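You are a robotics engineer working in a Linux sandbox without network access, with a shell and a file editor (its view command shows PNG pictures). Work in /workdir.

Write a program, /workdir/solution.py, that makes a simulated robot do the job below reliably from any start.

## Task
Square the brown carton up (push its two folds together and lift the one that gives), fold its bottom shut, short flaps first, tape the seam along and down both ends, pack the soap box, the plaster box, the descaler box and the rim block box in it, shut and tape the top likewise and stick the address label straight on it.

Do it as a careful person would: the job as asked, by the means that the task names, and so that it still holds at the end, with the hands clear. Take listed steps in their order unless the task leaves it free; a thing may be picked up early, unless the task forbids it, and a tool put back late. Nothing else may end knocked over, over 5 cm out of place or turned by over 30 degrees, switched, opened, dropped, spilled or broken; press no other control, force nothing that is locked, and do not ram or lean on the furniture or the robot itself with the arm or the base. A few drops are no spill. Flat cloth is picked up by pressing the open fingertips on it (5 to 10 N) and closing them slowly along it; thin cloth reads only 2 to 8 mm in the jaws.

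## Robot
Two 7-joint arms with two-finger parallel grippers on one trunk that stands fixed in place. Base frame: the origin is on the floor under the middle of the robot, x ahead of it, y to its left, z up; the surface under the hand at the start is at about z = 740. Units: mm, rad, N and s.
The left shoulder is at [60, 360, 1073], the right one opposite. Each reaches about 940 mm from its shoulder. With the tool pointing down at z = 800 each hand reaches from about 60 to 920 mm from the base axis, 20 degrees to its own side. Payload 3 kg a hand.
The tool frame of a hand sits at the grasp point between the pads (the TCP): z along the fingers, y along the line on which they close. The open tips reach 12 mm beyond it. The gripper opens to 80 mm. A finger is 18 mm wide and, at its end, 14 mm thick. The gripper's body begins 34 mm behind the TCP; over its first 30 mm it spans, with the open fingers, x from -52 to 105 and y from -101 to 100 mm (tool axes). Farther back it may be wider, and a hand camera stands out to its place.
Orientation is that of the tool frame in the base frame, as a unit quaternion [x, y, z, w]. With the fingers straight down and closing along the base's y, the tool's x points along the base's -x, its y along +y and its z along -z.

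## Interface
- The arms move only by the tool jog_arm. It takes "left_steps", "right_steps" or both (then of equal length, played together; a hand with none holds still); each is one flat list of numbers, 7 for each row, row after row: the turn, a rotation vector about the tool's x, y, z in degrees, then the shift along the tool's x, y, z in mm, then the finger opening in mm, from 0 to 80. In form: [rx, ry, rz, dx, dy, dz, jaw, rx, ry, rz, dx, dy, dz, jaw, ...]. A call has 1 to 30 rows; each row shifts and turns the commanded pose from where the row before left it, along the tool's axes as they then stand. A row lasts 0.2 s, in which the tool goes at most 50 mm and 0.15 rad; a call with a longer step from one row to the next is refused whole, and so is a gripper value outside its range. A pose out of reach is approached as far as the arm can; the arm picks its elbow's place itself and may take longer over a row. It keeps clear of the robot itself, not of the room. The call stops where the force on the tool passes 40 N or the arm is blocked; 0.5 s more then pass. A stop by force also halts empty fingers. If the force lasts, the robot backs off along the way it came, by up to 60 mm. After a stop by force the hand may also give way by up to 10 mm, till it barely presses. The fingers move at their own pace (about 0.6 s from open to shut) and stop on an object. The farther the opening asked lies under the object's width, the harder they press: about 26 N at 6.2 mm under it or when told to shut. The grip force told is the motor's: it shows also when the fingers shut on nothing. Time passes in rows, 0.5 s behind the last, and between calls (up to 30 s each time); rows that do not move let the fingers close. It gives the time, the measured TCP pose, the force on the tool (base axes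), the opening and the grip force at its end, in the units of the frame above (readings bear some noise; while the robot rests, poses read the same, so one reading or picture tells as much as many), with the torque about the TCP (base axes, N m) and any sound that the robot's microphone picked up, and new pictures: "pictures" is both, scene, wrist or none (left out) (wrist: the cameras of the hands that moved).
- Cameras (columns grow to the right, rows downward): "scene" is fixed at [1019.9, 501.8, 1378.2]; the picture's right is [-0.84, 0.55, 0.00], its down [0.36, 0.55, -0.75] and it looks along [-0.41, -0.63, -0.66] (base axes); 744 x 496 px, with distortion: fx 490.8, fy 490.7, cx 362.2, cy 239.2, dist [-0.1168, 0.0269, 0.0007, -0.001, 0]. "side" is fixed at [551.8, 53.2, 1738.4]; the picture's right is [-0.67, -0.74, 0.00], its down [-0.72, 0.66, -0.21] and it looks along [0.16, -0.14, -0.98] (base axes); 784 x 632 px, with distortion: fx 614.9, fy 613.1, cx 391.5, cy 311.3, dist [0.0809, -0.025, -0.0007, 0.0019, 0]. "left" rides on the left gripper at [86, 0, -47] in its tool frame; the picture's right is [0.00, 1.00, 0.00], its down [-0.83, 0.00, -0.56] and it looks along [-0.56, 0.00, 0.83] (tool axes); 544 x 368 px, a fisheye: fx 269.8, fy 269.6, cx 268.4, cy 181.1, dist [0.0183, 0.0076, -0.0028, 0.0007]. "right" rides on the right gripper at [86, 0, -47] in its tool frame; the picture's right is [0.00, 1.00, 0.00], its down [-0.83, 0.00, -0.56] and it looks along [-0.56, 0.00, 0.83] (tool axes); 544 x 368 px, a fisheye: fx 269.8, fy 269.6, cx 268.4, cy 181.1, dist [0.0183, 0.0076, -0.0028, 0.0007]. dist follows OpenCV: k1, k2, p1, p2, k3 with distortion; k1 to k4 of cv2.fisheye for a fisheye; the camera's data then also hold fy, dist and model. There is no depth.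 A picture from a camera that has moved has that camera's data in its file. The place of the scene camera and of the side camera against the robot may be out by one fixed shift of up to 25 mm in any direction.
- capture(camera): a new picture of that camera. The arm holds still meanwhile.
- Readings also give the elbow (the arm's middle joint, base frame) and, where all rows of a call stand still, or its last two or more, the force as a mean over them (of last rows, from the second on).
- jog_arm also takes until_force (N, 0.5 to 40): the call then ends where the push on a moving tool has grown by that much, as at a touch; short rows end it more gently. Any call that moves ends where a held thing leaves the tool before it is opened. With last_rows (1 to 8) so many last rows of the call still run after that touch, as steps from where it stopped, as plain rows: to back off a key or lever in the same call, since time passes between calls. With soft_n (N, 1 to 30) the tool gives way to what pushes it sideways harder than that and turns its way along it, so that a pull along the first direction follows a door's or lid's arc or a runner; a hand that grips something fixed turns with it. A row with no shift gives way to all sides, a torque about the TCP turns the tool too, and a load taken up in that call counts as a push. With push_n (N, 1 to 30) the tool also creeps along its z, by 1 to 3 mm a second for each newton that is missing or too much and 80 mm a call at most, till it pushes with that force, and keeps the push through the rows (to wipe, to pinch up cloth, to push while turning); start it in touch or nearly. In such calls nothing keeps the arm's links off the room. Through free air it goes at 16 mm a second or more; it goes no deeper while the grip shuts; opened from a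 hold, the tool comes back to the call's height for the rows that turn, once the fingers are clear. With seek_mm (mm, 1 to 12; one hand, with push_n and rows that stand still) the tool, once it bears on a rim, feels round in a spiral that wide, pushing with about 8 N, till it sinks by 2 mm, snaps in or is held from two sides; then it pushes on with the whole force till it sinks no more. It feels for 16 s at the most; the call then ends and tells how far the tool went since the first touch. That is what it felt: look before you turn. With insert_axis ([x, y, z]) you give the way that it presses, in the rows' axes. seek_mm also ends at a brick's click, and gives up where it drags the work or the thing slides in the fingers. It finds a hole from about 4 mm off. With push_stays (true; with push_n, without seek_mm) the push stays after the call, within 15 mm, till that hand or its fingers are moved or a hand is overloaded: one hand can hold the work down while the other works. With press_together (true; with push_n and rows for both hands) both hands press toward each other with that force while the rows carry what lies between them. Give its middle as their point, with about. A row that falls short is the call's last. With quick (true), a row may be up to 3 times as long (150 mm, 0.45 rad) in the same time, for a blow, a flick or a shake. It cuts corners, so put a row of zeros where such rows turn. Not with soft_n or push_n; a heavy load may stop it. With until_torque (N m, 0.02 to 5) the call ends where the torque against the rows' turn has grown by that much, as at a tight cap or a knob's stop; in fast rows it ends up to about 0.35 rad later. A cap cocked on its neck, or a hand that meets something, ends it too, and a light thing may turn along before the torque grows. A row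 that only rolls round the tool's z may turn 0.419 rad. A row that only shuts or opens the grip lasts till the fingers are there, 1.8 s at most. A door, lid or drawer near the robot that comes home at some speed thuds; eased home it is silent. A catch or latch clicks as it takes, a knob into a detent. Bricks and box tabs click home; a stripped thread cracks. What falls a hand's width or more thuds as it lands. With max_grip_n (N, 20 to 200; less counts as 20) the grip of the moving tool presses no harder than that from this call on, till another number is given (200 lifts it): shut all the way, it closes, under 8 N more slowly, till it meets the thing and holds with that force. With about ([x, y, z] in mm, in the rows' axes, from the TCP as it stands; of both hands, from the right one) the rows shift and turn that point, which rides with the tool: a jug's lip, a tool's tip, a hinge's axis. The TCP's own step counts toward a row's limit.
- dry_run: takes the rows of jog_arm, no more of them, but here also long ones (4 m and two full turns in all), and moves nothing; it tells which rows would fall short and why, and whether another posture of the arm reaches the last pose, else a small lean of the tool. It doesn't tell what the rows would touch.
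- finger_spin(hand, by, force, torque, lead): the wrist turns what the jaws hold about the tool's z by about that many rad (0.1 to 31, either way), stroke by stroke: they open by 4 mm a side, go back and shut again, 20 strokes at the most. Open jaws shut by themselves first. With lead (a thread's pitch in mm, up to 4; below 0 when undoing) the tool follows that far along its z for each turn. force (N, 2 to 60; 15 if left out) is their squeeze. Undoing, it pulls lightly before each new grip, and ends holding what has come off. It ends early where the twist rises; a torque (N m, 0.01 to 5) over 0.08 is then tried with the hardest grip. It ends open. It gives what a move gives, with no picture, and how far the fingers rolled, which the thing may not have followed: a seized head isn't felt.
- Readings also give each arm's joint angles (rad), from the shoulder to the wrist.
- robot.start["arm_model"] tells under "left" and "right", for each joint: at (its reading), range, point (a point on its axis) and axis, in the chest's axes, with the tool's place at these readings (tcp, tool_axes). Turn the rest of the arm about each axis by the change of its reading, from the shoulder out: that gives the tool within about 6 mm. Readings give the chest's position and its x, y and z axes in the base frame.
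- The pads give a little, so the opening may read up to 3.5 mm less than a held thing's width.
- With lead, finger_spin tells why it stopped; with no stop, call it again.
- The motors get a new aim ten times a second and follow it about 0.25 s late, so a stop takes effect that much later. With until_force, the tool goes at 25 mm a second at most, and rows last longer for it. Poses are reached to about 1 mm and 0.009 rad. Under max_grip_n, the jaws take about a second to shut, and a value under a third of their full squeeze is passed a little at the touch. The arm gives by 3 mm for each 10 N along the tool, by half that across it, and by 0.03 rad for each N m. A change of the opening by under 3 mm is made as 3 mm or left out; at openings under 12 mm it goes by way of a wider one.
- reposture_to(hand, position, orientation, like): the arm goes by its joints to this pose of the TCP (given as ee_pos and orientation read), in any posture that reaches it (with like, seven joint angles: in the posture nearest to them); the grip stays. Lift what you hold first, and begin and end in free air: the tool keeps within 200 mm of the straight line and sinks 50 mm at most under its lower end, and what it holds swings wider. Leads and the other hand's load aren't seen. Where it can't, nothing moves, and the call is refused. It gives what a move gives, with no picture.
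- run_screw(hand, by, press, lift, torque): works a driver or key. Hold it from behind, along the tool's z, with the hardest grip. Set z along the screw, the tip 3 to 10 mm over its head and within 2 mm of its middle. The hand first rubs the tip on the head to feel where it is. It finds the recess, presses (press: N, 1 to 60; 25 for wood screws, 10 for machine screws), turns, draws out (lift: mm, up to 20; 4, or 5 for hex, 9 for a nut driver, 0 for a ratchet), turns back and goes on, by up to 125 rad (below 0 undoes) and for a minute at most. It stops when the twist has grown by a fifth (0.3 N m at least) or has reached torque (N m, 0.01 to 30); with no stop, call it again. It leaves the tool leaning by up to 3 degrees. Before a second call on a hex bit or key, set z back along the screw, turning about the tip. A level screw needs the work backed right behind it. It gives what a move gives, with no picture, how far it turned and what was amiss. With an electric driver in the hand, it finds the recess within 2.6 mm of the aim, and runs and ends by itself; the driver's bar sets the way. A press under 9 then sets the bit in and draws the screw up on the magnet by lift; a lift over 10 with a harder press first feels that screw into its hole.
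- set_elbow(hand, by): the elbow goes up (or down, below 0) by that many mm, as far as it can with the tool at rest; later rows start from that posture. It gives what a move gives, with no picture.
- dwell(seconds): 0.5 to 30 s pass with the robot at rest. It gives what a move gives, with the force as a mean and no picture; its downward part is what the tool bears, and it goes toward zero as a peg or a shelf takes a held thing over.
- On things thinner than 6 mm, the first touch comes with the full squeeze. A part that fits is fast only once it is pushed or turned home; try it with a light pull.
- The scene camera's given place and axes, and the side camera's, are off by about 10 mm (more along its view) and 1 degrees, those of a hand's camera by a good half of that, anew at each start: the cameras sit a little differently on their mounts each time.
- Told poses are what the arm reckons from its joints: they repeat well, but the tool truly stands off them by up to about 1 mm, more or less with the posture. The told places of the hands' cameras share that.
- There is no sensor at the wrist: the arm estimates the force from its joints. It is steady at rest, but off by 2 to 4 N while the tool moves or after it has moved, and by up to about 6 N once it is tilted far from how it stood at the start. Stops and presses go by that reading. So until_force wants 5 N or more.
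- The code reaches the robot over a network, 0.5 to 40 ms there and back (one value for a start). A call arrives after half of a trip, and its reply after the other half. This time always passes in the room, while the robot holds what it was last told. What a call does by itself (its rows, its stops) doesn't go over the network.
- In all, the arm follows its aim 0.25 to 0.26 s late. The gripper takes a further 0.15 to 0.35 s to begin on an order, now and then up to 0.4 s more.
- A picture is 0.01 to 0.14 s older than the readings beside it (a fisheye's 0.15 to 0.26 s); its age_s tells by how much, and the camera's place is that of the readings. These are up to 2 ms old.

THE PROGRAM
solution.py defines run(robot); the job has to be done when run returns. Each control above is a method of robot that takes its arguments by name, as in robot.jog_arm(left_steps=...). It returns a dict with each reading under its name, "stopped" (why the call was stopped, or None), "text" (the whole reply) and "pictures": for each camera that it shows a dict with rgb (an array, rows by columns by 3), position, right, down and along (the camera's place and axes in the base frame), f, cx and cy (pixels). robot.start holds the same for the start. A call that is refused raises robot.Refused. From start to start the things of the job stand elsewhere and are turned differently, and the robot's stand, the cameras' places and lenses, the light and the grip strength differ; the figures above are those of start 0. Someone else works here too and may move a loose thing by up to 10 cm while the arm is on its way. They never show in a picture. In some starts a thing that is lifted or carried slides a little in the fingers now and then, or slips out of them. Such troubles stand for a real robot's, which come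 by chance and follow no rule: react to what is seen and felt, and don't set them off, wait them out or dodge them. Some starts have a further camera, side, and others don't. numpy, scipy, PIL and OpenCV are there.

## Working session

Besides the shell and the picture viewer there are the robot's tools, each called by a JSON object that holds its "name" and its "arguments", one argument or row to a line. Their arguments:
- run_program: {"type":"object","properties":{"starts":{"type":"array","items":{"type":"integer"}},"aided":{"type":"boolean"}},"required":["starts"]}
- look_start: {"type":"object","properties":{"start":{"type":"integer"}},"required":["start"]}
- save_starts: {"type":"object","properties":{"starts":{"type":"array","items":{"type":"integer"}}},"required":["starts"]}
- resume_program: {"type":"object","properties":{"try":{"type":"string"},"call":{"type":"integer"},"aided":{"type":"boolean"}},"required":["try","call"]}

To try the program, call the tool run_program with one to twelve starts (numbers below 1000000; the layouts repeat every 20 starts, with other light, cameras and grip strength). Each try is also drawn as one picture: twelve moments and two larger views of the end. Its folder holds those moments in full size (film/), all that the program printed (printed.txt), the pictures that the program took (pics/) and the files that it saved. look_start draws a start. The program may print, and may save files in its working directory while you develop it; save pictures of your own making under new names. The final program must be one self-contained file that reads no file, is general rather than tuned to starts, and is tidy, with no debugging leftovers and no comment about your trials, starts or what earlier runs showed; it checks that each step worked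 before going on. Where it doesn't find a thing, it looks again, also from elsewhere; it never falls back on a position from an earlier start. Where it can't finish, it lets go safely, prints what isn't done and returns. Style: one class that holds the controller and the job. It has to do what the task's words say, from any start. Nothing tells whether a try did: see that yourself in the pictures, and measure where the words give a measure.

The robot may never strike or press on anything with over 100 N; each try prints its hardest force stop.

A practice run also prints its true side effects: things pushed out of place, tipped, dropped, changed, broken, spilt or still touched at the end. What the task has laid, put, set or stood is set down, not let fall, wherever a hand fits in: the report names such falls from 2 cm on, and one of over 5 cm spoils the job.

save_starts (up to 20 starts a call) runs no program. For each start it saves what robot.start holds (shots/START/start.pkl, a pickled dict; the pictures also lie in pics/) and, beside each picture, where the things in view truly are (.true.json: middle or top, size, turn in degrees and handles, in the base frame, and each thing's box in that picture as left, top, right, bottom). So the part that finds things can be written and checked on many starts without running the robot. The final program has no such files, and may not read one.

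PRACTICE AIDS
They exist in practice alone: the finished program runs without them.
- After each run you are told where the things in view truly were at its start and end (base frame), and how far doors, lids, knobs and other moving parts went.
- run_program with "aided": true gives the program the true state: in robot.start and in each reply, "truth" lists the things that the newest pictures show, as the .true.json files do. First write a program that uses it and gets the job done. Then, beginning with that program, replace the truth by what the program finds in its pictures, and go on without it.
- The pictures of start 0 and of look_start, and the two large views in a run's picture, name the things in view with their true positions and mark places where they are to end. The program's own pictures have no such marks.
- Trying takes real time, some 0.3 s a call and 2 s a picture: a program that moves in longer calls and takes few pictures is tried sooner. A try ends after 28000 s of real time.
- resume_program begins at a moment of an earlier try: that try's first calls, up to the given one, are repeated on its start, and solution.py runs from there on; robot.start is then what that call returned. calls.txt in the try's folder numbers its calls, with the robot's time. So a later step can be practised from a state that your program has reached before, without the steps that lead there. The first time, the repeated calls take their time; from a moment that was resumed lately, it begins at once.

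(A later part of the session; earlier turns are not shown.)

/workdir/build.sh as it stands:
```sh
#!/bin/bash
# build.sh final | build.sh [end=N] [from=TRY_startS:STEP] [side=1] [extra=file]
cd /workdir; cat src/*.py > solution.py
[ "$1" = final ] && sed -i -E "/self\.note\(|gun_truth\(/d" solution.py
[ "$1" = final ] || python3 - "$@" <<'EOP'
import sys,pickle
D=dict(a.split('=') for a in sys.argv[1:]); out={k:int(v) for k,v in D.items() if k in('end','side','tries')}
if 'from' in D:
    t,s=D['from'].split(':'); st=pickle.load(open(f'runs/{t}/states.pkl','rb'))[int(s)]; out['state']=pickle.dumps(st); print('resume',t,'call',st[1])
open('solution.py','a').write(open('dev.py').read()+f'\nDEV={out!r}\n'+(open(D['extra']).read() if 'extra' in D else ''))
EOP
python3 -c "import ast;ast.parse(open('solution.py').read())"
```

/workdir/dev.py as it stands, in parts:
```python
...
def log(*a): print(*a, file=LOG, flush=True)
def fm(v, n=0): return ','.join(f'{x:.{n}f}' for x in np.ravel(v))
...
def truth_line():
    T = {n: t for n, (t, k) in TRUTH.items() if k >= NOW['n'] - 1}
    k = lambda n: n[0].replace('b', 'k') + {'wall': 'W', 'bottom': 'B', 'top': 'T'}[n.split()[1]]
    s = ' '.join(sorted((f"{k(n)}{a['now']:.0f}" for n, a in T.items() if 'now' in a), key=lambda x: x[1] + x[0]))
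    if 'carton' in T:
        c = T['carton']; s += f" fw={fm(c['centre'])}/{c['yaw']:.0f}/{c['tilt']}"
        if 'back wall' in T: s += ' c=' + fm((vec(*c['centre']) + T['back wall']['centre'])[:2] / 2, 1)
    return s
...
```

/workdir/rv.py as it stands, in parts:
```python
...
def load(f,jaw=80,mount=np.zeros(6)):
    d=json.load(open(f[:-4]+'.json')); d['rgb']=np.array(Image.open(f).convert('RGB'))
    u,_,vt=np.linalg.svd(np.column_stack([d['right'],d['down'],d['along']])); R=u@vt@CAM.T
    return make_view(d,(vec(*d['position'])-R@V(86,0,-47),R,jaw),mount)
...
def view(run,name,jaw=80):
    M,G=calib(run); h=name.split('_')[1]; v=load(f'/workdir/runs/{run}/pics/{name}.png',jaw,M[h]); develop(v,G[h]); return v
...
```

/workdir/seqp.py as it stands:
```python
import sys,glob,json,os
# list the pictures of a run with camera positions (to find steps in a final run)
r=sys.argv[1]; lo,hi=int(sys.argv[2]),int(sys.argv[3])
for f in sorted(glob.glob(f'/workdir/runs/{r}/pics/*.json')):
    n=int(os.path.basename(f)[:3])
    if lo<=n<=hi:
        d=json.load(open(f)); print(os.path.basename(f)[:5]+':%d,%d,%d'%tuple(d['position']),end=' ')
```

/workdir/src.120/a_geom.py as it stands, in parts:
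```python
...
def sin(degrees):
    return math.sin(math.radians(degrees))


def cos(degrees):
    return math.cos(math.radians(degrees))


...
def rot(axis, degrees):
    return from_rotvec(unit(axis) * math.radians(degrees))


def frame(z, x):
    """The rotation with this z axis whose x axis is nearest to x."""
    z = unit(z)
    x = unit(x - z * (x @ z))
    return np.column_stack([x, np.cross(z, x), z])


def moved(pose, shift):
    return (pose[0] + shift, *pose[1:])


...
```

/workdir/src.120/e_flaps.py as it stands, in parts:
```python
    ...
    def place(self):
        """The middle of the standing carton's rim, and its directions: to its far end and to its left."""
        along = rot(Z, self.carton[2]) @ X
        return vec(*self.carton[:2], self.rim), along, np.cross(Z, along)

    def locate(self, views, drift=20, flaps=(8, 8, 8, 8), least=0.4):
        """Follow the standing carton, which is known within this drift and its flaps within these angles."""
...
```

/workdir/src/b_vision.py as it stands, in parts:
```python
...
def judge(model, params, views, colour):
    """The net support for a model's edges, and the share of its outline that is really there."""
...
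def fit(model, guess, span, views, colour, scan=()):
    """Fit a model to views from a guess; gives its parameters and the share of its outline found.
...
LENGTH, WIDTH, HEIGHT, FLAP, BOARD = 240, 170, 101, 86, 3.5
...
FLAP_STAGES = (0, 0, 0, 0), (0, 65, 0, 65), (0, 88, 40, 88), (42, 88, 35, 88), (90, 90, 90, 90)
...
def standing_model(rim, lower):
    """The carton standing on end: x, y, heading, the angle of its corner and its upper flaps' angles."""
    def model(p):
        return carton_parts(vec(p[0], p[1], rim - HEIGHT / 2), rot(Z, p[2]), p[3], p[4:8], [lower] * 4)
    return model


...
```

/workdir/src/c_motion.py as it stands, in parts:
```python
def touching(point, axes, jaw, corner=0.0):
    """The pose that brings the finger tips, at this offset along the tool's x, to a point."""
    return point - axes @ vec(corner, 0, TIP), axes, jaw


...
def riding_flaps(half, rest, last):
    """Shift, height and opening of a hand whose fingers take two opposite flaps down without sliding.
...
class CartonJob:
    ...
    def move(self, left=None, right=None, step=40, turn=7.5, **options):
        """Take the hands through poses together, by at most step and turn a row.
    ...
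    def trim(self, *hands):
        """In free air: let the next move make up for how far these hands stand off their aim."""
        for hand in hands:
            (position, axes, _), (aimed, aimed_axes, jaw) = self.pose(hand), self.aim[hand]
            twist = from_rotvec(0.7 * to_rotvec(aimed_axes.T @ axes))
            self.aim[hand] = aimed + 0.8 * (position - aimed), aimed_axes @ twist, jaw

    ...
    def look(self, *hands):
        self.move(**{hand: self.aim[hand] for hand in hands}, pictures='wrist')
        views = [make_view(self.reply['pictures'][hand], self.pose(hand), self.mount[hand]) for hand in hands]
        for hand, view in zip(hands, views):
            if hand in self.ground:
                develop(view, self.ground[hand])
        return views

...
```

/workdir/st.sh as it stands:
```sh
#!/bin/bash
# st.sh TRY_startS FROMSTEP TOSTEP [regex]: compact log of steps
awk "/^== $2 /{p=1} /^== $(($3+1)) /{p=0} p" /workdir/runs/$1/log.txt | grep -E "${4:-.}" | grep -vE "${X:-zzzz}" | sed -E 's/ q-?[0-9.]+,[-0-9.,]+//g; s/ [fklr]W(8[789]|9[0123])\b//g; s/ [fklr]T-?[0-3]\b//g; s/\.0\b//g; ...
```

{"name": "run_program", "arguments": {
  "starts": [420],
  "aided": true
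}}

```text
start 420: the program ran to its end; ended at 348 s after 213 calls; force stops 0; side effects: none; picture: runs/127_start420/film.png
truly, at the start (base frame, mm): brown carton middle [680.0, -180.0, 742.0], turned -81.0 degrees; soap box middle [728.0, 57.0, 755.0], turned -89.0 degrees; brown carton inside top [636.0, -187.0, 828.0], turned -81.0 degrees; plaster box middle [777.0, 214.0, 753.0], turned -114.0 degrees; descaler box middle [619.0, 26.0, 757.0], turned -101.0 degrees; rim block box middle [644.0, 204.0, 756.0], turned -86.0 degrees; address label middle [892.0, 103.0, 815.0], turned -102.0 degrees; brown carton front bottom flap middle [588.0, -195.0, 742.0], turned to 0.0 degrees (shut 90.0, open 0.0); brown carton left bottom flap middle [586.0, -160.0, 749.0], turned to 0.0 degrees (shut 90.0, open 0.0); brown carton back bottom flap middle [614.0, -363.0, 752.0], turned to 0.0 degrees (shut 90.0, open 0.0); brown carton left wall middle [675.0, -146.0, 749.0], turned to 2.0 degrees (shut 90.0, open 0.0); brown carton back wall middle [707.0, -348.0, 752.0], turned to 178.0 degrees (shut 90.0, open 0.0); brown carton right bottom flap middle [624.0, -397.0, 745.0], turned to -0.0 degrees (shut 90.0, open 0.0); brown carton right wall middle [713.0, -383.0, 745.0], turned to 2.0 degrees (shut 90.0, open 0.0); brown carton left top flap middle [763.0, -131.0, 749.0], turned to 0.0 degrees (shut 90.0, open 0.0); brown carton front top flap middle [773.0, -166.0, 742.0], turned to 0.0 degrees (shut 90.0, open 0.0)
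truly, at the end (base frame, mm): brown carton middle [711.0, -101.0, 876.0], turned 160.0 degrees; soap box middle [728.0, 57.0, 755.0], turned -89.0 degrees; brown carton inside top [681.0, -183.0, 921.0], turned 160.0 degrees; plaster box middle [777.0, 214.0, 753.0], turned -114.0 degrees; descaler box middle [619.0, 26.0, 757.0], turned -101.0 degrees; rim block box middle [644.0, 204.0, 756.0], turned -86.0 degrees; address label middle [892.0, 103.0, 815.0], turned -102.0 degrees; brown carton back bottom flap middle [660.0, -222.0, 927.0], turned to 90.2 degrees (shut 90.0, open 0.0); brown carton back wall middle [645.0, -262.0, 876.0], turned to 92.3 degrees (shut 90.0, open 0.0); brown carton right bottom flap middle [603.0, -156.0, 923.0], turned to 90.0 degrees (shut 90.0, open 0.0); brown carton front bottom flap middle [696.0, -142.0, 927.0], turned to 90.3 degrees (shut 90.0, open 0.0); brown carton left bottom flap middle [752.0, -207.0, 923.0], turned to 90.0 degrees (shut 90.0, open 0.0); brown carton right wall middle [563.0, -140.0, 876.0], turned to 87.7 degrees (shut 90.0, open 0.0); brown carton back top flap middle [645.0, -261.0, 783.0], turned to 1.2 degrees (shut 90.0, open 0.0); brown carton left wall middle [792.0, -224.0, 876.0], turned to 87.7 degrees (shut 90.0, open 0.0); brown carton front top flap middle [711.0, -102.0, 783.0], turned to 0.8 degrees (shut 90.0, open 0.0)
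truly, parts that move: brown carton front bottom flap turns from 90 (shut) to 0 (open) degrees: 0 at the start, -0.1 to 90.3 on the way, 90.3 at the end; brown carton left bottom flap turns from 90 (shut) to 0 (open) degrees: 0 at the start, 0 to 125.9 on the way, 90 at the end; brown carton back bottom flap turns from 90 (shut) to 0 (open) degrees: 0 at the start, -0.8 to 90.3 on the way, 90.2 at the end; brown carton left wall turns from 90 (shut) to 0 (open) degrees: 2 at the start, 2 to 126.4 on the way, 87.7 at the end; brown carton back wall turns from 90 (shut) to 0 (open) degrees: 178 at the start, 53.6 to 178 on the way, 92.3 at the end; brown carton right bottom flap turns from 90 (shut) to 0 (open) degrees: -0 at the start, -0 to 137.4 on the way, 90 at the end; brown carton right wall turns from 90 (shut) to 0 (open) degrees: 2 at the start, 2 to 126.4 on the way, 87.7 at the end; brown carton left top flap turns from 90 (shut) to 0 (open) degrees: 0 at the start, 0 to 0 on the way, 0 at the end
```

```bash
cd /workdir; cp final_125.py solution.py; ./st.sh 127_start420 4 4 'NOTE|FIT|GUN|hold_flaps|bear' | head -60; python3 seqp.py 126_start420 110 360; echo;  python3 seqp.py 127_start420 110 360
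```

```text
  NOTE gun 80.8,30.3,26.1,29.3,23.7,19.7,18.8,17.8 698.8,-617.8,10.2 0,0,1
  FIT23 take_gun red or orange 699.5,-617.9,10 q0.74 red tape gun=784,-586,769/10 
  NOTE gun in tool: centre -46.2,17.1,8.3 handle 44.2,0.1,-15.3 pitch 14.6 yaw 10 tilt 0
   GUN aim 140,95,80 believed 141,0,95 true 142,-0,94 tilt 80 w 22.1 carton  
  FIT24 measure_gun red or orange 0.2,0.1,0.8,-0.1,0.1,0.4 q0.67 red tape gun=833,-242,1169/-23 
  NOTE gun in tool: centre -45.9,17.4,8.5 handle 44.5,-0.1,-15.5 pitch 14.8 yaw -23 tilt 90
130 hold_flaps |l 617,-157,1071 F-2,2,1 w80 fB36 kB43 lB89 rB89 h159 c=676,-178.5
132 hold_flaps |l 618,-157,1070 F-2,2,0 w80 fB36 kB43 lB89 rB89 h159 c=676,-178.5
  FIT25 locate 677,-180.6,-21.8,88.2,42.6,87.7,35.6,88.3 q0.69 fB36 kB43 lB89 rB89 h159 c=676,-178.5
133 hold_flaps |l 616,-163,942 F-3,1,12 w22 fB90 kB90 lB90 rB90 h159 c=675,-180.5
134 bear_down |l 616,-163,942 F-5,3,19 w22 fB90 kB90 lB90 rB90 h159 c=675,-181
135 bear_down |l 616,-163,942 F-3,2,21 w22 fB90 kB90 lB90 rB90 h159 c=675,-181
136 hold_flaps |l 616,-163,942 F-3,2,21 w22 fB90 kB90 lB90 rB90 h159 c=675,-181
138 hold_flaps |l 616,-163,942 F-3,2,21 w22 fB90 kB90 lB90 rB90 h159 c=675,-181
  FIT26 locate 676.4,-181.7,-20.7,87.7,89.9,90,90.1,90 q0.86 fB90 kB90 lB90 rB90 h159 c=675,-181
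139 hold_flaps |l 612,-163,944 F0,3,19 w22 fB90 kB90 lB90 rB90 h159 c=674.5,-181.5
   GUN aim 160,-44,100 believed 161,1,-44 true 160,1,-43 tilt 101 w 22.1 carton -5 
   GUN aim 156,-44,98 believed 155,2,-44 true 154,1,-47 tilt 99 w 22.1 carton -4 heard: rip
  NOTE tap 120 -44 0 22.1 heard: rip
   GUN aim 156,-29,98 believed 156,0,-28 true 154,1,-30 tilt 99 w 22.1 carton -4 heard: rip
  NOTE tap 123 -29 0 22.1 heard: rip
   GUN aim 156,-10,98 believed 156,0,-10 true 155,2,-12 tilt 99 w 22.1 carton -3 heard: rip
  NOTE tap 126 -10 0 22.1 heard: rip
  NOTE creep 2.5 3.1
164 bear_down |l 666,-125,943 F-3,2,20 w80 fB90 kB90 lB90 rB90 h159 c=676.5,-182
165 bear_down |l 666,-125,943 F-4,2,22 w80 fB90 kB90 lB90 rB90 h159 c=676.5,-182
   GUN aim -124,0,44 believed -120,-2,5 true -111,-1,14 tilt 39 w 23 carton -3  rip heard: rip, rip
   GUN aim -156,-8,27 believed -156,-3,-7 true -156,-2,-7 tilt 27 w 22.1 carton -2 heard: rip
  NOTE tap -129 -8 0 22.1 heard: rip
   GUN aim -156,-25,27 believed -156,-3,-23 true -157,-2,-25 tilt 28 w 22.1 carton -1 heard: rip
  NOTE tap -129 -25 0 22.1 heard: rip
   GUN aim -156,-40,27 believed -156,-3,-39 true -157,-3,-41 tilt 28 w 22.1 carton -1 heard: rip
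  NOTE tap -126 -40 0 22.1 heard: rip
   GUN aim -122,-36,27 believed -127,-1,-39 true -134,-2,-46 tilt 32 w 22.7 carton -1 heard: rip
   GUN aim -122,-36,35 believed -125,-3,-38 true -135,-3,-45 tilt 40 w 22.9 carton -1 
   GUN aim -122,-36,45 believed -125,-4,-37 true -137,-4,-44 tilt 51 w 22.9 carton -1 heard: snap
   GUN aim -190,-20,55 believed -190,-3,-18 true -201,-3,-23 tilt 59 w 22.9 carton -1 
  NOTE gun in tool: centre -48.9,14.4,9 handle 42.8,2.7,-14.2 pitch 14.2 yaw -23 tilt 89
   GUN aim -120,110,80,-200 believed -119,-203,112 true -120,-202,112 tilt 81 w 22.1 carton -1 
  FIT27 locate 680,-183.3,-20.3,87.2,89.9,90,90.1,90 q0.78 fB90 kB90 lB90 rB90 h160 c=678,-181.5
  FIT28 locate 678.2,-183.9,-20,88.8,89.9,90,90.1,90 q0.77 fB90 kB90 lB90 rB90 h160 c=678,-181.5
  NOTE contrast 24.1,26.9,26.8,25.8,27.4,27.8,27.2,20,23,22.6,24.6,24.9,27.5,25.9,24,22.1,23,22.6
  NOTE contrast 87.2,93.9,93.3,91,89.2,90.3,86.2,93.1,91.7,90.4,89.4,91.8,89.7,91.2,93.6,95.9,92.9,95.9
  NOTE contrast 54.6,52.2,53.2,50.1,49.5,47.6,49,45.4,43.1,40.9,40.3,37.6,35.6,34
111_l:500,62,1174 111_r:499,-391,1174 115_r:528,-454,1072 117_r:588,-586,1052 119_r:651,-627,865 130_l:499,-108,1081 132_l:539,-123,1094 137_l:535,-131,977 246_l:470,-78,1050 249_r:853,-380,1037 258_l:500,59,1174 258_r:499,-390,1174 270_l:499,60,1174 270_r:499,-391,1175 273_r:527,-453,1071 275_r:588,-585,1052 277_r:632,-628,866 287_l:494,-119,1083 289_l:534,-133,1095 295_l:535,-129,966 352_l:467,-78,1048 355_r:862,-360,1035 
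117_l:652,112,1038 117_r:498,-249,1132 118_s:488,178,1691 131_l:500,60,1174 131_r:499,-392,1174 132_s:488,178,1691 136_r:528,-454,1072 137_s:488,178,1691 139_r:588,-586,1051 140_s:488,178,1691 142_r:647,-627,864 143_s:488,178,1691 150_s:411,-768,1381 154_s:411,-768,1381 156_l:490,-106,1082 157_s:488,178,1691 158_s:411,-768,1381 160_l:529,-122,1094 161_s:488,178,1691 167_l:528,-127,965 168_s:488,178,1691 171_s:411,-768,1381 180_s:411,-768,1381 183_s:411,-768,1381 186_s:411,-768,1381 200_s:411,-768,1381 204_s:411,-768,1381 209_s:411,-768,1381 216_s:411,-768,1381 218_s:411,-768,1381 220_s:411,-768,1381 222_s:411,-768,1381 224_s:411,-768,1381 226_s:411,-768,1381 228_s:411,-768,1381 238_l:456,-77,1049 239_s:488,178,1691 242_r:852,-362,1036 243_s:488,178,1691 246_s:411,-768,1381 
```

```bash
cd /workdir && python3 - <<'E'
from PIL import Image
fs=['126_start420/pics/130_left','126_start420/pics/132_left','126_start420/pics/137_left','125_start400/pics/143_left','125_start400/pics/145_left','125_start400/pics/150_left','127_start420/pics/156_left','127_start420/pics/160_left','127_start420/pics/167_left']
im=Image.new('RGB',(544*3,368*3))
for k,f in enumerate(fs): im.paste(Image.open('runs/'+f+'.png').convert('RGB'),(544*(k%3),368*(k//3)))
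im.save('/tmp/a.png')
E
cat src/e_flaps.py; for r in runs/12[56]_start*; do python3 - $r <<'E'
import sys,glob,json
r=sys.argv[1]; out=[]
P=[json.load(open(f))['position'] for f in sorted(glob.glob(r+'/pics/*_left.json'))]
for a,b in zip(P,P[1:]):
    if 500<a[0]<560 and a[1]<-100 and 500<b[0]<560 and b[1]<-100 and a[2]-b[2]>90: out.append(round(a[2]-b[2]))
print(r[5:],out,end='; ')
E
done
```

```text
    # ------------------------------------------------------------ folding flaps

    def place(self):
        """The middle of the standing carton's rim, and its directions: to its far end and to its left."""
        along = rot(Z, self.carton[2]) @ X
        return vec(*self.carton[:2], self.rim), along, np.cross(Z, along)

    def locate(self, views, drift=20, flaps=(8, 8, 8, 8), least=0.4):
        """Follow the standing carton, which is known within this drift and its flaps within these angles."""
        model = standing_model(self.rim, self.lower_flaps)
        span = (drift, drift, drift / 3, 2 if self.lower_flaps else drift / 3, *flaps)
        found, share = fit(model, self.carton, span, views, 'brown', [i for i in range(4, 8) if span[i] > 8])
        if share < least:
            raise RuntimeError('the carton is not where it should be')
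        self.carton = found

    def review(self):
        """Look at the standing carton afresh, however far its flaps are folded."""
        self.move(looking(560, 0, self.rim + 200, -45), looking(560, -330, self.rim + 200, 45))
        views, model = self.look(*HANDS), standing_model(self.rim, self.lower_flaps)
        fits = [fit(model, (*self.carton[:4], *flaps), (35, 35, 12, 5, 12, 12, 12, 12), views, 'brown', range(4, 8))[0]
                for flaps in FLAP_STAGES]
        self.carton = max(fits, key=lambda p: judge(model, p, views, 'brown')[0])
        self.locate(views, 8, (10, 10, 10, 10))
        self.rest(*HANDS)

    def misplacement(self):
        """The way from the carton to where the tape gun reaches both of its ends: along it, across it and round."""
        return (WORK_PLACE - self.carton[:3]) @ rot(Z, self.carton[2])

    def straighten(self):
        """Slide the standing carton sideways and round, between both hands, into line with the work place."""
        def clamp(place, depth, up=0):
            along, left, _ = rot(Z, place[2]).T
            point = vec(*place[:2], self.rim - 28 + up) - 55 * along
            return [touching(point + side * (WIDTH / 2 + BOARD - depth) * left,
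                             rot(along, -52 * side) @ frame(-Z, side * left), 80, -9) for side in (1, -1)]

        if norm(self.misplacement()[1:] / (13, 4)) < 1:
            return
        start, goal = self.carton[:3].copy(), WORK_PLACE - self.misplacement()[0] * rot(Z, WORK_PLACE[2]) @ X
        self.rest(*HANDS)
        self.move_both([clamp(start, -50, 170), clamp(start, -35, 40)])
        self.trim(*HANDS)
        self.move(*clamp(start, -10), step=15)
        self.move(*clamp(start, 7), step=3)
        self.move_both([clamp(start + part * (goal - start), 7) for part in (0.5, 1)], step=6, turn=1.5)
        self.move(*clamp(goal, -10), step=5)
        self.move_both([clamp(goal, -35, 40), clamp(goal, -50, 170)], step=25)
        self.carton[:3] = goal
        self.rest(*HANDS)
        self.review()
        if norm(self.misplacement()[1:] / (13, 4)) > 1.4:
            raise RuntimeError('the carton does not slide into place')

    def fold_short_flaps(self):
        """Bend both short flaps far in, each with the inner finger of one hand, so that they stay down."""
        def pose(end, inward, up):
            centre, along, left = self.place()
            lean, jaw = rot(left, -12), 80 if end < 0 else 66
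            point = centre + end * (LENGTH / 2 - inward) * along + (up - 4) * Z + end * (jaw / 2 + 14) * lean @ along
            return touching(point + 32 * end * left, rot(along, 6 * end) @ lean @ frame(-Z, -end * left), jaw)

        def bending(angle):
            if angle <= 90:
                return 46 * sin(angle) - BOARD * cos(angle), 50 * cos(angle) + BOARD * sin(angle)
            lever = 32 - 0.16 * (angle - 90)
            return lever + 14, (lever * cos(angle) + BOARD) / sin(angle) - 0.15 * (angle - 90)

        centre, along, left = self.place()
        self.move((centre + 180 * left - 60 * along + 170 * Z, rot(along, -40) @ frame(-Z, left - along), 80),
                  (centre - 180 * left + 60 * along + 170 * Z, rot(along, 40) @ frame(-Z, -along), 80))
        self.repose('right', RIGHT_ELBOW_OUT)
        self.locate(self.look(*HANDS), 30)
        self.taped = False
        self.move(pose(-1, -20, 125), pose(1, -14, 104))
        self.trim(*HANDS)
        self.locate(self.look(*HANDS), 6)
        self.move(pose(-1, -20, 55), pose(1, -14, 55), step=15)
        self.move_both([(pose(-1, *bending(angle)), pose(1, *bending(angle)))
                        for angle in (10, 30, 60, 90, 110, 120, 134)], step=8)
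        self.move_both([(pose(-1, 39, 6), pose(1, 39, 6)), (pose(-1, 20, 45), pose(1, 20, 45)),
                        (pose(-1, -10, 125), pose(1, 0, 104))], step=12)
        self.carton[[5, 7]] = 62
        self.locate(self.look(*HANDS), 15, (8, 15, 8, 15))
        if self.carton[[5, 7]].min() < 55:
            raise RuntimeError('a short flap springs back too far')

    def fold_long_flaps(self):
        """While the right hand keeps the short flaps down, fold the long ones over them by their edges."""
        def pose(side, inward, up, lean, offset, overlap=0):
            centre, along, left = self.place()
            axes = rot(along, -side * lean) @ frame(-Z, left)
            point = centre + offset * along + side * (WIDTH / 2 - inward) * left + up * Z + overlap * axes[:, 2]
            return touching(point, axes, 80, 9 * side)

        def on_edge(side, angle, press):
            return pose(side, 85 * sin(angle) - BOARD * cos(angle), 85 * cos(angle) + BOARD * sin(angle) - press,
                        np.interp(angle, (15, 80), (90, 58)), -145, 16)

        def keeper(shift, up, jaw=80, sideways=-4):
            centre, along, left = self.place()
            point = centre + shift * along + sideways * left + up * Z
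            return touching(point, rot(along, 30) @ frame(-Z, left), jaw, -9)

        def bend(hand, side, first, last):
            self.move(**{hand: [on_edge(side, angle, 4) for angle in np.linspace(first, last, 6)]}, step=5)

        def land(hand, side):
            angle = self.carton[5 + side] if self.carton[5 + side] > 12 else 0
            self.move(**{hand: on_edge(side, angle, -18)}, step=20)
            self.trim(hand)
            self.move(**{hand: on_edge(side, angle, -2)}, step=5)
            self.move(**{hand: on_edge(side, angle, 4)}, step=2)
            return angle

        centre, along, left = self.place()
        self.move([pose(1, -70, 170, 30, -125), pose(1, -110, 110, 60, -125)])
        if self.carton[6] < 30:
            self.move(right=[(centre - 40 * left + 190 * Z, rot(along, 15) @ frame(-Z, -along), 80),
                             keeper(0, 170, 80, 5)])
            self.locate(self.look(*HANDS), 6, (4, 10, 4, 10))
            self.move(right=[keeper(0, 130, 80, 5), keeper(0, 70)], step=25)
            self.trim('right')
            self.move(right=[keeper(*point) for point in riding_flaps(LENGTH / 2, self.carton[[7, 5]], -8)], step=8)
            self.carton[[5, 7]] = 91
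            self.locate(self.look(*HANDS), 15, (6, 0, 6, 0))
            self.move(pose(1, -50, 125, 80, -135))
            bend('left', 1, land('left', 1), 45)
            out = self.aim['right'][1][:, 2]
            self.move(right=[moved(self.aim['right'], -30 * out), moved(self.aim['right'], -120 * out),
                             pose(-1, -30, 130, 70, -100), on_edge(-1, 0, -25)], step=15)
            bend('left', 1, 52, 86)
            self.move([on_edge(1, angle, 0) for angle in (70, 55, 40)]
                      + [on_edge(1, 30, -50), pose(1, -80, 130, 50, -125)], step=12)
            self.carton[5:] = 88, 40, 88
        else:
            self.move(right=[pose(-1, -60, 170, 45, -100), on_edge(-1, 0, -25)], step=25)
        self.locate(self.look(*HANDS), 12, (6, 6, 12, 6))
        bend('right', -1, land('right', -1), 45)
        bend('right', -1, 52, 86)
        self.move(right=[on_edge(-1, angle, 0) for angle in (70, 55, 40)] + [on_edge(-1, 30, -60)], step=12)
        self.move(right=[pose(-1, -60, 170, 45, -100)])
        self.rest(*HANDS)
        self.review()
        if self.carton[[4, 6]].min() < 28:
            raise RuntimeError('a long flap springs back too far')
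125_start400 [119, 129, 129]; 125_start401 [128, 128]; 125_start402 [128, 129]; 125_start403 [128, 127]; 125_start404 [129, 128]; 125_start405 [128, 128]; 125_start406 [128, 127]; 125_start407 [130, 129]; 126_start408 [129, 127]; 126_start409 [129, 127]; 126_start420 [117, 129, 127]; 126_start421 [131, 128]; 126_start422 [129, 128]; 126_start423 [131, 130]; 126_start424 [128, 128]; 126_start425 [128, 128]; 126_start426 [128, 128]; 126_start427 [129, 128]; 
```

View /tmp/a.png

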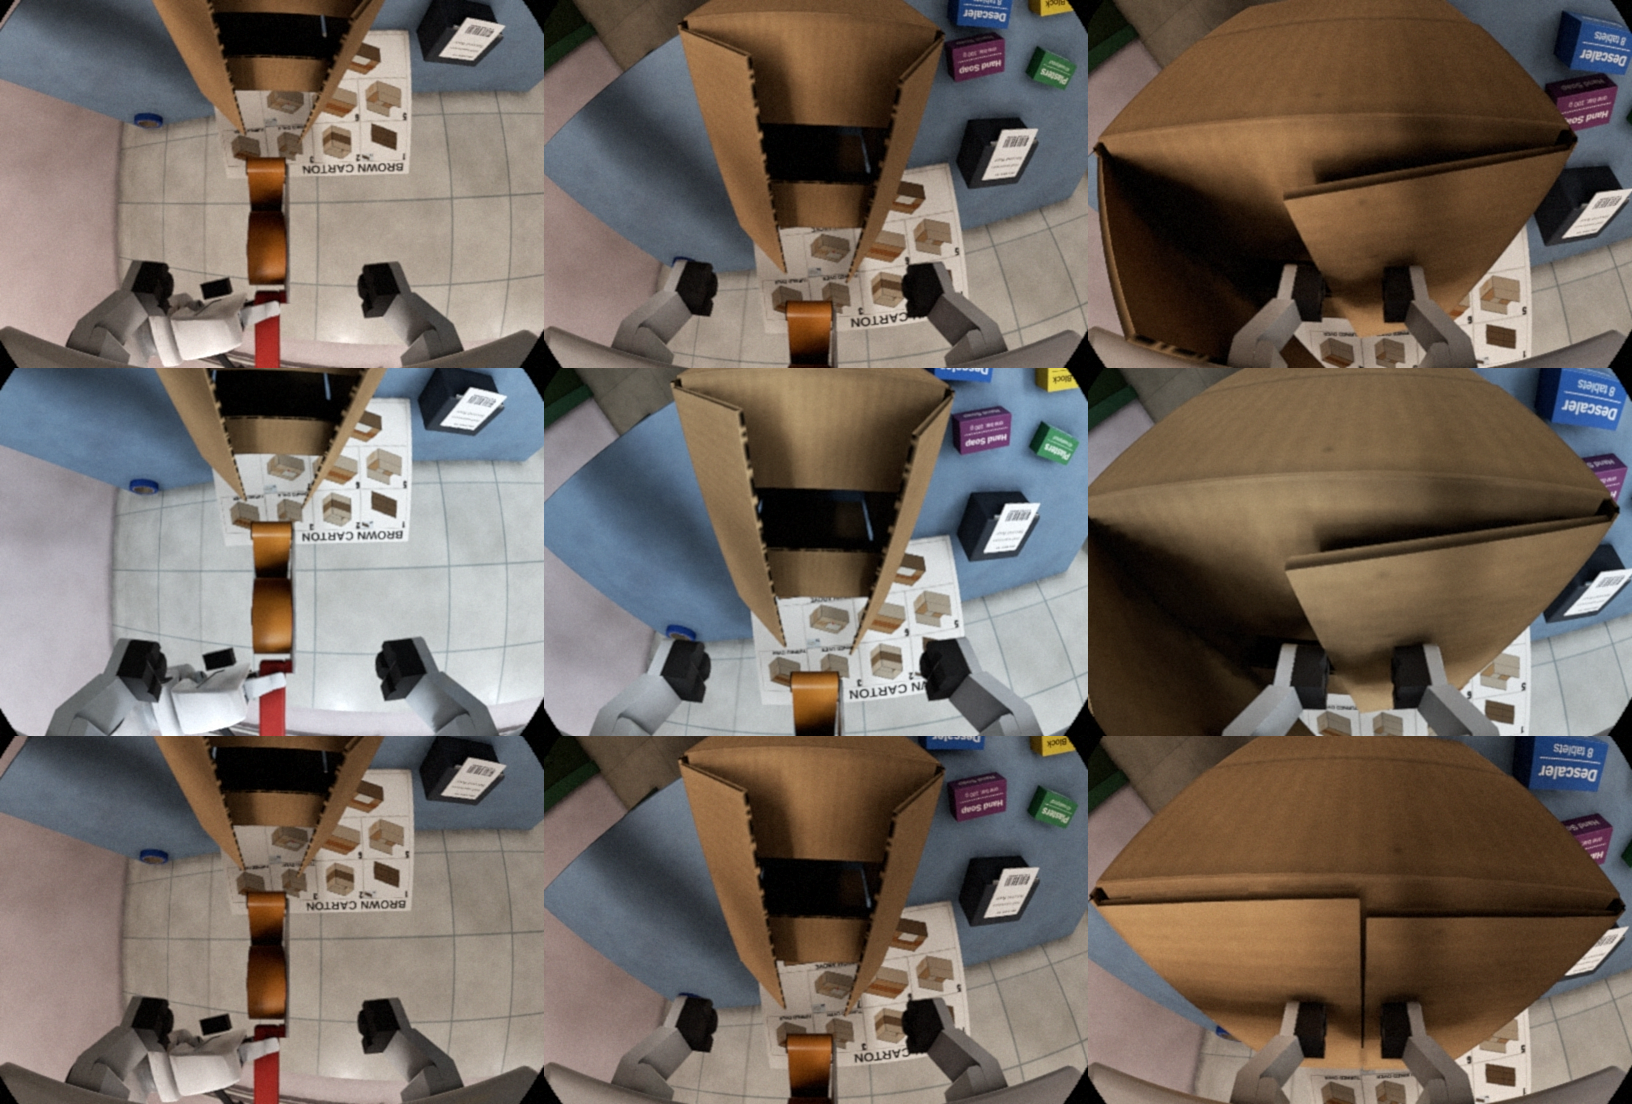

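```bash
cd /workdir && grep -n "LENGTH, \|^FLAP\|BOARD =\|BOARD," src/b_vision.py | head -5; for f in runs/{10[0-9],11[0-9],120,127}_*/log.txt; do grep -A3 -E "hold_flaps" $f | grep -E "FIT[0-9]+ locate" | awk -v f=$(basename $(dirname $f)) '{split($3,a,","); printf "%s[%d/%d %s] ", (NR==1?f" ":""), a[5], a[7], $4} END{if(NR)print ""}'; done | cut -c1-200 | head -40
cat > /tmp/t.py <<'E'
import sys; sys.path.insert(0,'/workdir')
from rv import *
for run,names,c in (('126_start420',('270_left','270_right'),(685,-190,-20)),('125_start400',('284_left','284_right'),(680,-190,-20)),('126_start420',('111_left','111_right'),(685,-183,-20)),('125_start400',('124_left','124_right'),(678,-183,-20))):
    vs=[view(run,n) for n in names]; m=standing_model(740+184,0)
    fits=[fit(m,(*c,88,*fl),(35,35,12,5,12,12,12,12),vs,'brown',range(4,8))[0] for fl in FLAP_STAGES]
    p=max(fits,key=lambda p:judge(m,p,vs,'brown')[0]); print(run,names,p.round(1))
E
grep -n "self.rim" src/d_square.py; python3 /tmp/t.py
```

```text
262:LENGTH, WIDTH, HEIGHT, FLAP, BOARD = 240, 170, 101, 86, 3.5
265:FLAP_STAGES = (0, 0, 0, 0), (0, 65, 0, 65), (0, 88, 40, 88), (42, 88, 35, 88), (90, 90, 90, 90)
272:WALLS = [block((side, BOARD, HEIGHT)) for side in (LENGTH, WIDTH)]
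273:FLAPS = [block((side, BOARD, FLAP)) for side in (LENGTH - 6, WIDTH - 6)]
110_start300 [0/0 688.9,-176.5,-21.9,88.2,43.9,87.9,33.0,90.3] [0/0 686.4,-183.3,-18.6,87.5,90.6,90.0,90.6,90.0] 
110_start303 [0/0 687.3,-186.1,-22.6,87.0,42.9,83.9,41.0,86.0] [0/0 688.4,-187.3,-22.1,87.7,89.4,90.0,89.5,90.0] 
110_start305 [0/0 683.4,-185.1,-22.6,88.8,42.2,85.9,39.5,86.3] [0/0 683.3,-185.7,-22.4,88.6,89.8,90.0,89.5,90.0] 
115_start303 [0/0 679.2,-182.8,-19.7,90.2,42.2,86.5,38.4,83.7] [0/0 679.4,-182.5,-19.6,90.2,89.0,90.0,89.1,90.0] [0/0 681.7,-184.3,-19.6,90.6,87.6,94.9,86.5,84.2] [0/0 681.9,-182.5,-20.8,90.3,87.6,90.
116_start101 [0/0 684.2,-184.1,-21.5,88.3,43.3,88.5,38.0,87.9] [0/0 683.5,-185.8,-20.5,87.9,89.6,90.0,90.8,90.0] 
116_start300 [0/0 685.7,-179.6,-21.2,88.4,43.5,88.8,35.6,86.6] [0/0 684.5,-183.7,-19.5,87.8,89.8,90.0,91.7,90.0] 
116_start303 [0/0 679.7,-182.3,-22.3,88.6,42.1,83.7,41.2,86.5] [0/0 680.4,-180.7,-22.3,88.5,89.3,90.0,89.3,90.0] [0/0 679.9,-182.4,-22.3,88.7,87.2,106.2,88.6,90.2] [0/0 679.1,-184.0,-22.7,89.5,88.8,90
116_start305 [0/0 677.6,-182.9,-23.0,88.0,42.8,83.7,37.5,86.7] [0/0 675.8,-186.9,-21.6,87.8,89.3,90.0,90.6,90.0] 
116_start306 [0/0 686.0,-182.7,-22.8,87.9,42.3,86.0,37.3,88.1] [0/0 683.9,-185.5,-21.5,87.7,89.0,90.0,89.5,90.0] 
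117_start303 [0/0 679.5,-182.0,-22.3,88.7,41.9,83.7,41.3,86.5] [0/0 679.8,-181.6,-22.1,88.5,89.3,90.0,89.3,90.0] 
118_start303 [0/0 679.6,-182.3,-22.3,88.7,42.1,83.7,41.1,86.5] [0/0 679.5,-181.9,-22.0,88.5,89.4,90.0,89.4,90.0] 
119_start101 [0/0 681.6,-184.4,-19.3,88.2,43.2,88.8,37.5,86.7] [0/0 680.5,-187.5,-18.0,87.9,90.0,90.0,91.4,90.0] 
119_start202 [0/0 678.8,-184.3,-21.9,88.6,42.4,86.4,36.6,88.3] [0/0 676.6,-187.0,-20.4,87.8,90.2,90.0,90.6,90.0] 
119_start300 [0/0 677.4,-181.9,-23.0,88.0,43.1,88.6,33.7,88.3] [0/0 675.0,-187.0,-20.5,87.6,89.5,90.0,90.5,90.0] 
119_start303 [0/0 688.3,-186.4,-22.4,88.1,44.3,83.5,36.2,86.6] [0/0 686.7,-188.2,-20.6,87.6,88.9,90.0,90.1,90.0] [0/0 695.2,-190.3,-20.3,87.8,85.7,100.5,89.8,87.8] [0/0 683.1,-202.5,-24.1,92.1,89.1,90
119_start305 [0/0 680.4,-184.9,-20.5,88.4,42.7,86.0,37.0,88.7] [0/0 678.2,-188.3,-19.4,87.8,89.4,90.0,90.5,90.0] [0/0 689.2,-190.6,-18.0,88.0,92.6,97.0,86.3,95.7] [0/0 689.9,-190.6,-19.6,88.3,88.4,90.
120_start202 [0/0 689.3,-181.8,-21.6,88.7,42.9,103.0,34.3,90.2] [0/0 684.8,-184.1,-19.6,87.5,90.3,90.0,91.3,90.0] 
120_start303 [0/0 683.5,-182.2,-23.0,86.8,42.7,86.9,37.5,86.3] [0/0 683.5,-186.1,-21.6,87.7,89.7,90.0,91.1,90.0] 
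120_start305 [0/0 684.7,-177.1,-22.1,88.2,43.2,86.1,33.4,87.7] [0/0 682.0,-180.9,-19.8,87.6,90.2,90.0,90.4,90.0] 
127_start420 [0/0 677.0,-180.6,-21.8,88.2,42.6,87.7,35.6,88.3] [0/0 676.4,-181.7,-20.7,87.7,89.9,90.0,90.1,90.0] 
151:        self.rim, self.lower_flaps = self.table + FLAP + HEIGHT - 0.5, 0
126_start420 ('270_left', '270_right') [ 685.6 -187.9  -18.8   86.9   44.3   85.9   49.3   83.4]
125_start400 ('284_left', '284_right') [ 679.3 -181.6  -19.    89.3   41.5   86.7   51.3   86.2]
126_start420 ('111_left', '111_right') [ 687.5 -181.3  -21.    86.8   44.4   85.9   33.5   84.3]
125_start400 ('124_left', '124_right') [ 680.1 -181.7  -19.    87.3   41.5   86.4   35.1   88.6]
```

```bash
cd /workdir && cat > x9.py <<'E'
def variant(kind, half, rest, last):
    if kind=='old': return list(riding_flaps(half,rest,last))
    def track(start,radius):
        a=np.radians(np.linspace(90,min(start,89),20)); s,c=np.sin(a),np.cos(a)
        return radius*c+BOARD*s, radius*s-BOARD*c
    if kind=='radii':
        r=min(FLAP-1,(2*half-80+BOARD*sum(map(cos,rest)))/sum(map(sin,rest))); T=[track(a,r) for a in rest]
    if kind=='straight':
        a=max(rest); r=min(FLAP-1,(half-40+BOARD*cos(a))/sin(a)); T=[track(a,r)]*2
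    top=FLAP*cos(min(rest)) if kind=='straight' else max(h[-1] for h,_ in T); out=[]
    for height in np.linspace(top+12,last,int((top-last)/4)+4):
        first,second=(np.interp(height+2,*t) for t in T)
        out.append(((first-second)/2,height,float(np.clip(2*half-first-second,22,80))))
    return out
def after(job):
    def pose(shift, up, jaw, lean=15):
        centre, along, left = job.place()
        return touching(centre - 70 * along + shift * left + up * Z, rot(left, -lean) @ frame(-Z, -along), jaw, 9)
    def truth(tag):
        for cam in ('side','scene'):
            for t in job.robot.r.capture(camera=cam).get('truth') or []: TRUTH[t['name'].replace('brown carton ', '').replace('brown ', '')] = (t, NOW['n'])
        log('  NOTE',tag,truth_line())
    def see():
        job.move(pose(0,130,80)); job.trim('left'); job.locate(job.look('left'),14,(12,0,12,0))
    see()
    for kind in ('straight','radii','old')*2:
        before=job.carton.copy(); centre,along,left=job.place(); truth('before')
        job.move(pose(0,130,80)); job.trim('left')
        path=[p for p in variant(kind,WIDTH/2,job.carton[[4,6]],-3) if p[1]>36]
        job.move([pose(*p) for p in path],step=8); truth('down  ')
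        job.move(moved(job.aim['left'],45*Z)[:2]+(80,),step=8); see()
        c2,a2,_=job.place(); log('  NOTE ==',kind,'flaps',fm(before[[4,6]],1),'slide at fingers',fm((c2-70*a2-centre+70*along)@left,1),'turn',fm(job.carton[2]-before[2],1))
E
./build.sh from=127_start420:4 end=4 extra=x9.py
```

```text
resume 127_start420 call 107
```

{"name": "resume_program", "arguments": {
  "try": "127_start420",
  "call": 107,
  "aided": true
}}

```text
start 420: the program ran to its end; ended at 248 s after 57 calls; force stops 0; side effects: none; picture: runs/128_start420/film.png
truly, at the start (base frame, mm): brown carton middle [680.0, -180.0, 742.0], turned -81.0 degrees; soap box middle [728.0, 57.0, 755.0], turned -89.0 degrees; brown carton inside top [636.0, -187.0, 828.0], turned -81.0 degrees; plaster box middle [777.0, 214.0, 753.0], turned -114.0 degrees; descaler box middle [619.0, 26.0, 757.0], turned -101.0 degrees; rim block box middle [644.0, 204.0, 756.0], turned -86.0 degrees; address label middle [892.0, 103.0, 815.0], turned -102.0 degrees; brown carton front bottom flap middle [588.0, -195.0, 742.0], turned to 0.0 degrees (shut 90.0, open 0.0); brown carton left bottom flap middle [586.0, -160.0, 749.0], turned to 0.0 degrees (shut 90.0, open 0.0); brown carton back bottom flap middle [614.0, -363.0, 752.0], turned to 0.0 degrees (shut 90.0, open 0.0); brown carton left wall middle [675.0, -146.0, 749.0], turned to 2.0 degrees (shut 90.0, open 0.0); brown carton back wall middle [707.0, -348.0, 752.0], turned to 178.0 degrees (shut 90.0, open 0.0); brown carton right bottom flap middle [624.0, -397.0, 745.0], turned to -0.0 degrees (shut 90.0, open 0.0); brown carton right wall middle [713.0, -383.0, 745.0], turned to 2.0 degrees (shut 90.0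, open 0.0); brown carton left top flap middle [763.0, -131.0, 749.0], turned to 0.0 degrees (shut 90.0, open 0.0); brown carton front top flap middle [773.0, -166.0, 742.0], turned to 0.0 degrees (shut 90.0, open 0.0)
truly, at the end (base frame, mm): brown carton middle [705.0, -102.0, 876.0], turned 160.0 degrees; soap box middle [728.0, 57.0, 755.0], turned -89.0 degrees; brown carton inside top [675.0, -183.0, 921.0], turned 160.0 degrees; plaster box middle [777.0, 214.0, 753.0], turned -114.0 degrees; descaler box middle [619.0, 26.0, 757.0], turned -101.0 degrees; rim block box middle [644.0, 204.0, 756.0], turned -86.0 degrees; address label middle [892.0, 103.0, 815.0], turned -102.0 degrees; brown carton back bottom flap middle [649.0, -235.0, 959.0], turned to 42.7 degrees (shut 90.0, open 0.0); brown carton front bottom flap middle [695.0, -129.0, 959.0], turned to 42.9 degrees (shut 90.0, open 0.0); brown carton right bottom flap middle [598.0, -156.0, 924.0], turned to 88.7 degrees (shut 90.0, open 0.0); brown carton right wall middle [558.0, -140.0, 876.0], turned to 87.7 degrees (shut 90.0, open 0.0); brown carton left bottom flap middle [746.0, -208.0, 924.0], turned to 88.7 degrees (shut 90.0, open 0.0); brown carton back wall middle [639.0, -262.0, 876.0], turned to 92.3 degrees (shut 90.0, open 0.0); brown carton left wall middle [786.0, -224.0, 876.0], turned to 87.7 degrees (shut 90.0, open 0.0); brown carton right top flap middle [559.0, -140.0, 787.0], turned to 1.3 degrees (shut 90.0, open 0.0); brown carton front top flap middle [705.0, -102.0, 783.0], turned to 0.6 degrees (shut 90.0, open 0.0)
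truly, parts that move: brown carton front bottom flap turns from 90 (shut) to 0 (open) degrees: 0 at the start, -0.1 to 87.3 on the way, 42.9 at the end; brown carton left bottom flap turns from 90 (shut) to 0 (open) degrees: 0 at the start, 0 to 125.9 on the way, 88.7 at the end; brown carton back bottom flap turns from 90 (shut) to 0 (open) degrees: 0 at the start, -0.8 to 86.2 on the way, 42.7 at the end; brown carton left wall turns from 90 (shut) to 0 (open) degrees: 2 at the start, 2 to 126.4 on the way, 87.7 at the end; brown carton back wall turns from 90 (shut) to 0 (open) degrees: 178 at the start, 53.6 to 178 on the way, 92.3 at the end; brown carton right bottom flap turns from 90 (shut) to 0 (open) degrees: -0 at the start, -0 to 137.4 on the way, 88.7 at the end; brown carton right wall turns from 90 (shut) to 0 (open) degrees: 2 at the start, 2 to 126.4 on the way, 87.7 at the end; brown carton left top flap turns from 90 (shut) to 0 (open) degrees: 0 at the start, 0 to 0 on the way, 0 at the end
```

```bash
cd /workdir && cp final_125.py solution.py; grep -E "NOTE|FAILED|Error" runs/128_start420/log.txt | sed -E 's/ [fklr](W|T)-?[0-9]+//g; s/ [lr]B[0-9]+//g' | cut -c1-140
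```

```text
  NOTE before fB36 kB43 fw=711,-99,876/159/90 c=676.0,-178.5
  NOTE down   fB52 kB51 fw=711,-99,876/159/90 c=676.0,-178.5
  NOTE == straight flaps 54.7,35.2 slide at fingers -0.1 turn 0.1
  NOTE before fB43 kB43 fw=710,-99,876/159/90 c=675.5,-178.5
  NOTE down   fB52 kB55 fw=710,-99,876/159/90 c=675.5,-178.5
  NOTE == radii flaps 60.4,42.0 slide at fingers 1.5 turn -0.4
  NOTE before fB43 kB43 fw=711,-98,876/158/90 c=675.5,-177.5
  NOTE down   fB59 kB52 fw=711,-98,876/158/90 c=675.5,-177.5
  NOTE == old flaps 59.8,41.8 slide at fingers -3.7 turn 0.8
  NOTE before fB43 kB43 fw=708,-100,876/159/90 c=674.0,-180.0
  NOTE down   fB52 kB51 fw=708,-100,876/159/90 c=674.0,-180.0
  NOTE == straight flaps 62.5,41.6 slide at fingers -0.0 turn 0.2
  NOTE before fB43 kB43 fw=708,-100,876/159/90 c=674.0,-180.0
  NOTE down   fB52 kB54 fw=707,-100,876/159/90 c=673.0,-180.0
  NOTE == radii flaps 59.7,41.8 slide at fingers 0.2 turn -0.3
  NOTE before fB43 kB43 fw=708,-100,876/159/90 c=673.5,-179.5
  NOTE down   fB58 kB52 fw=707,-100,876/159/90 c=673.0,-180.0
  NOTE == old flaps 58.5,41.8 slide at fingers -3.7 turn 0.8
```

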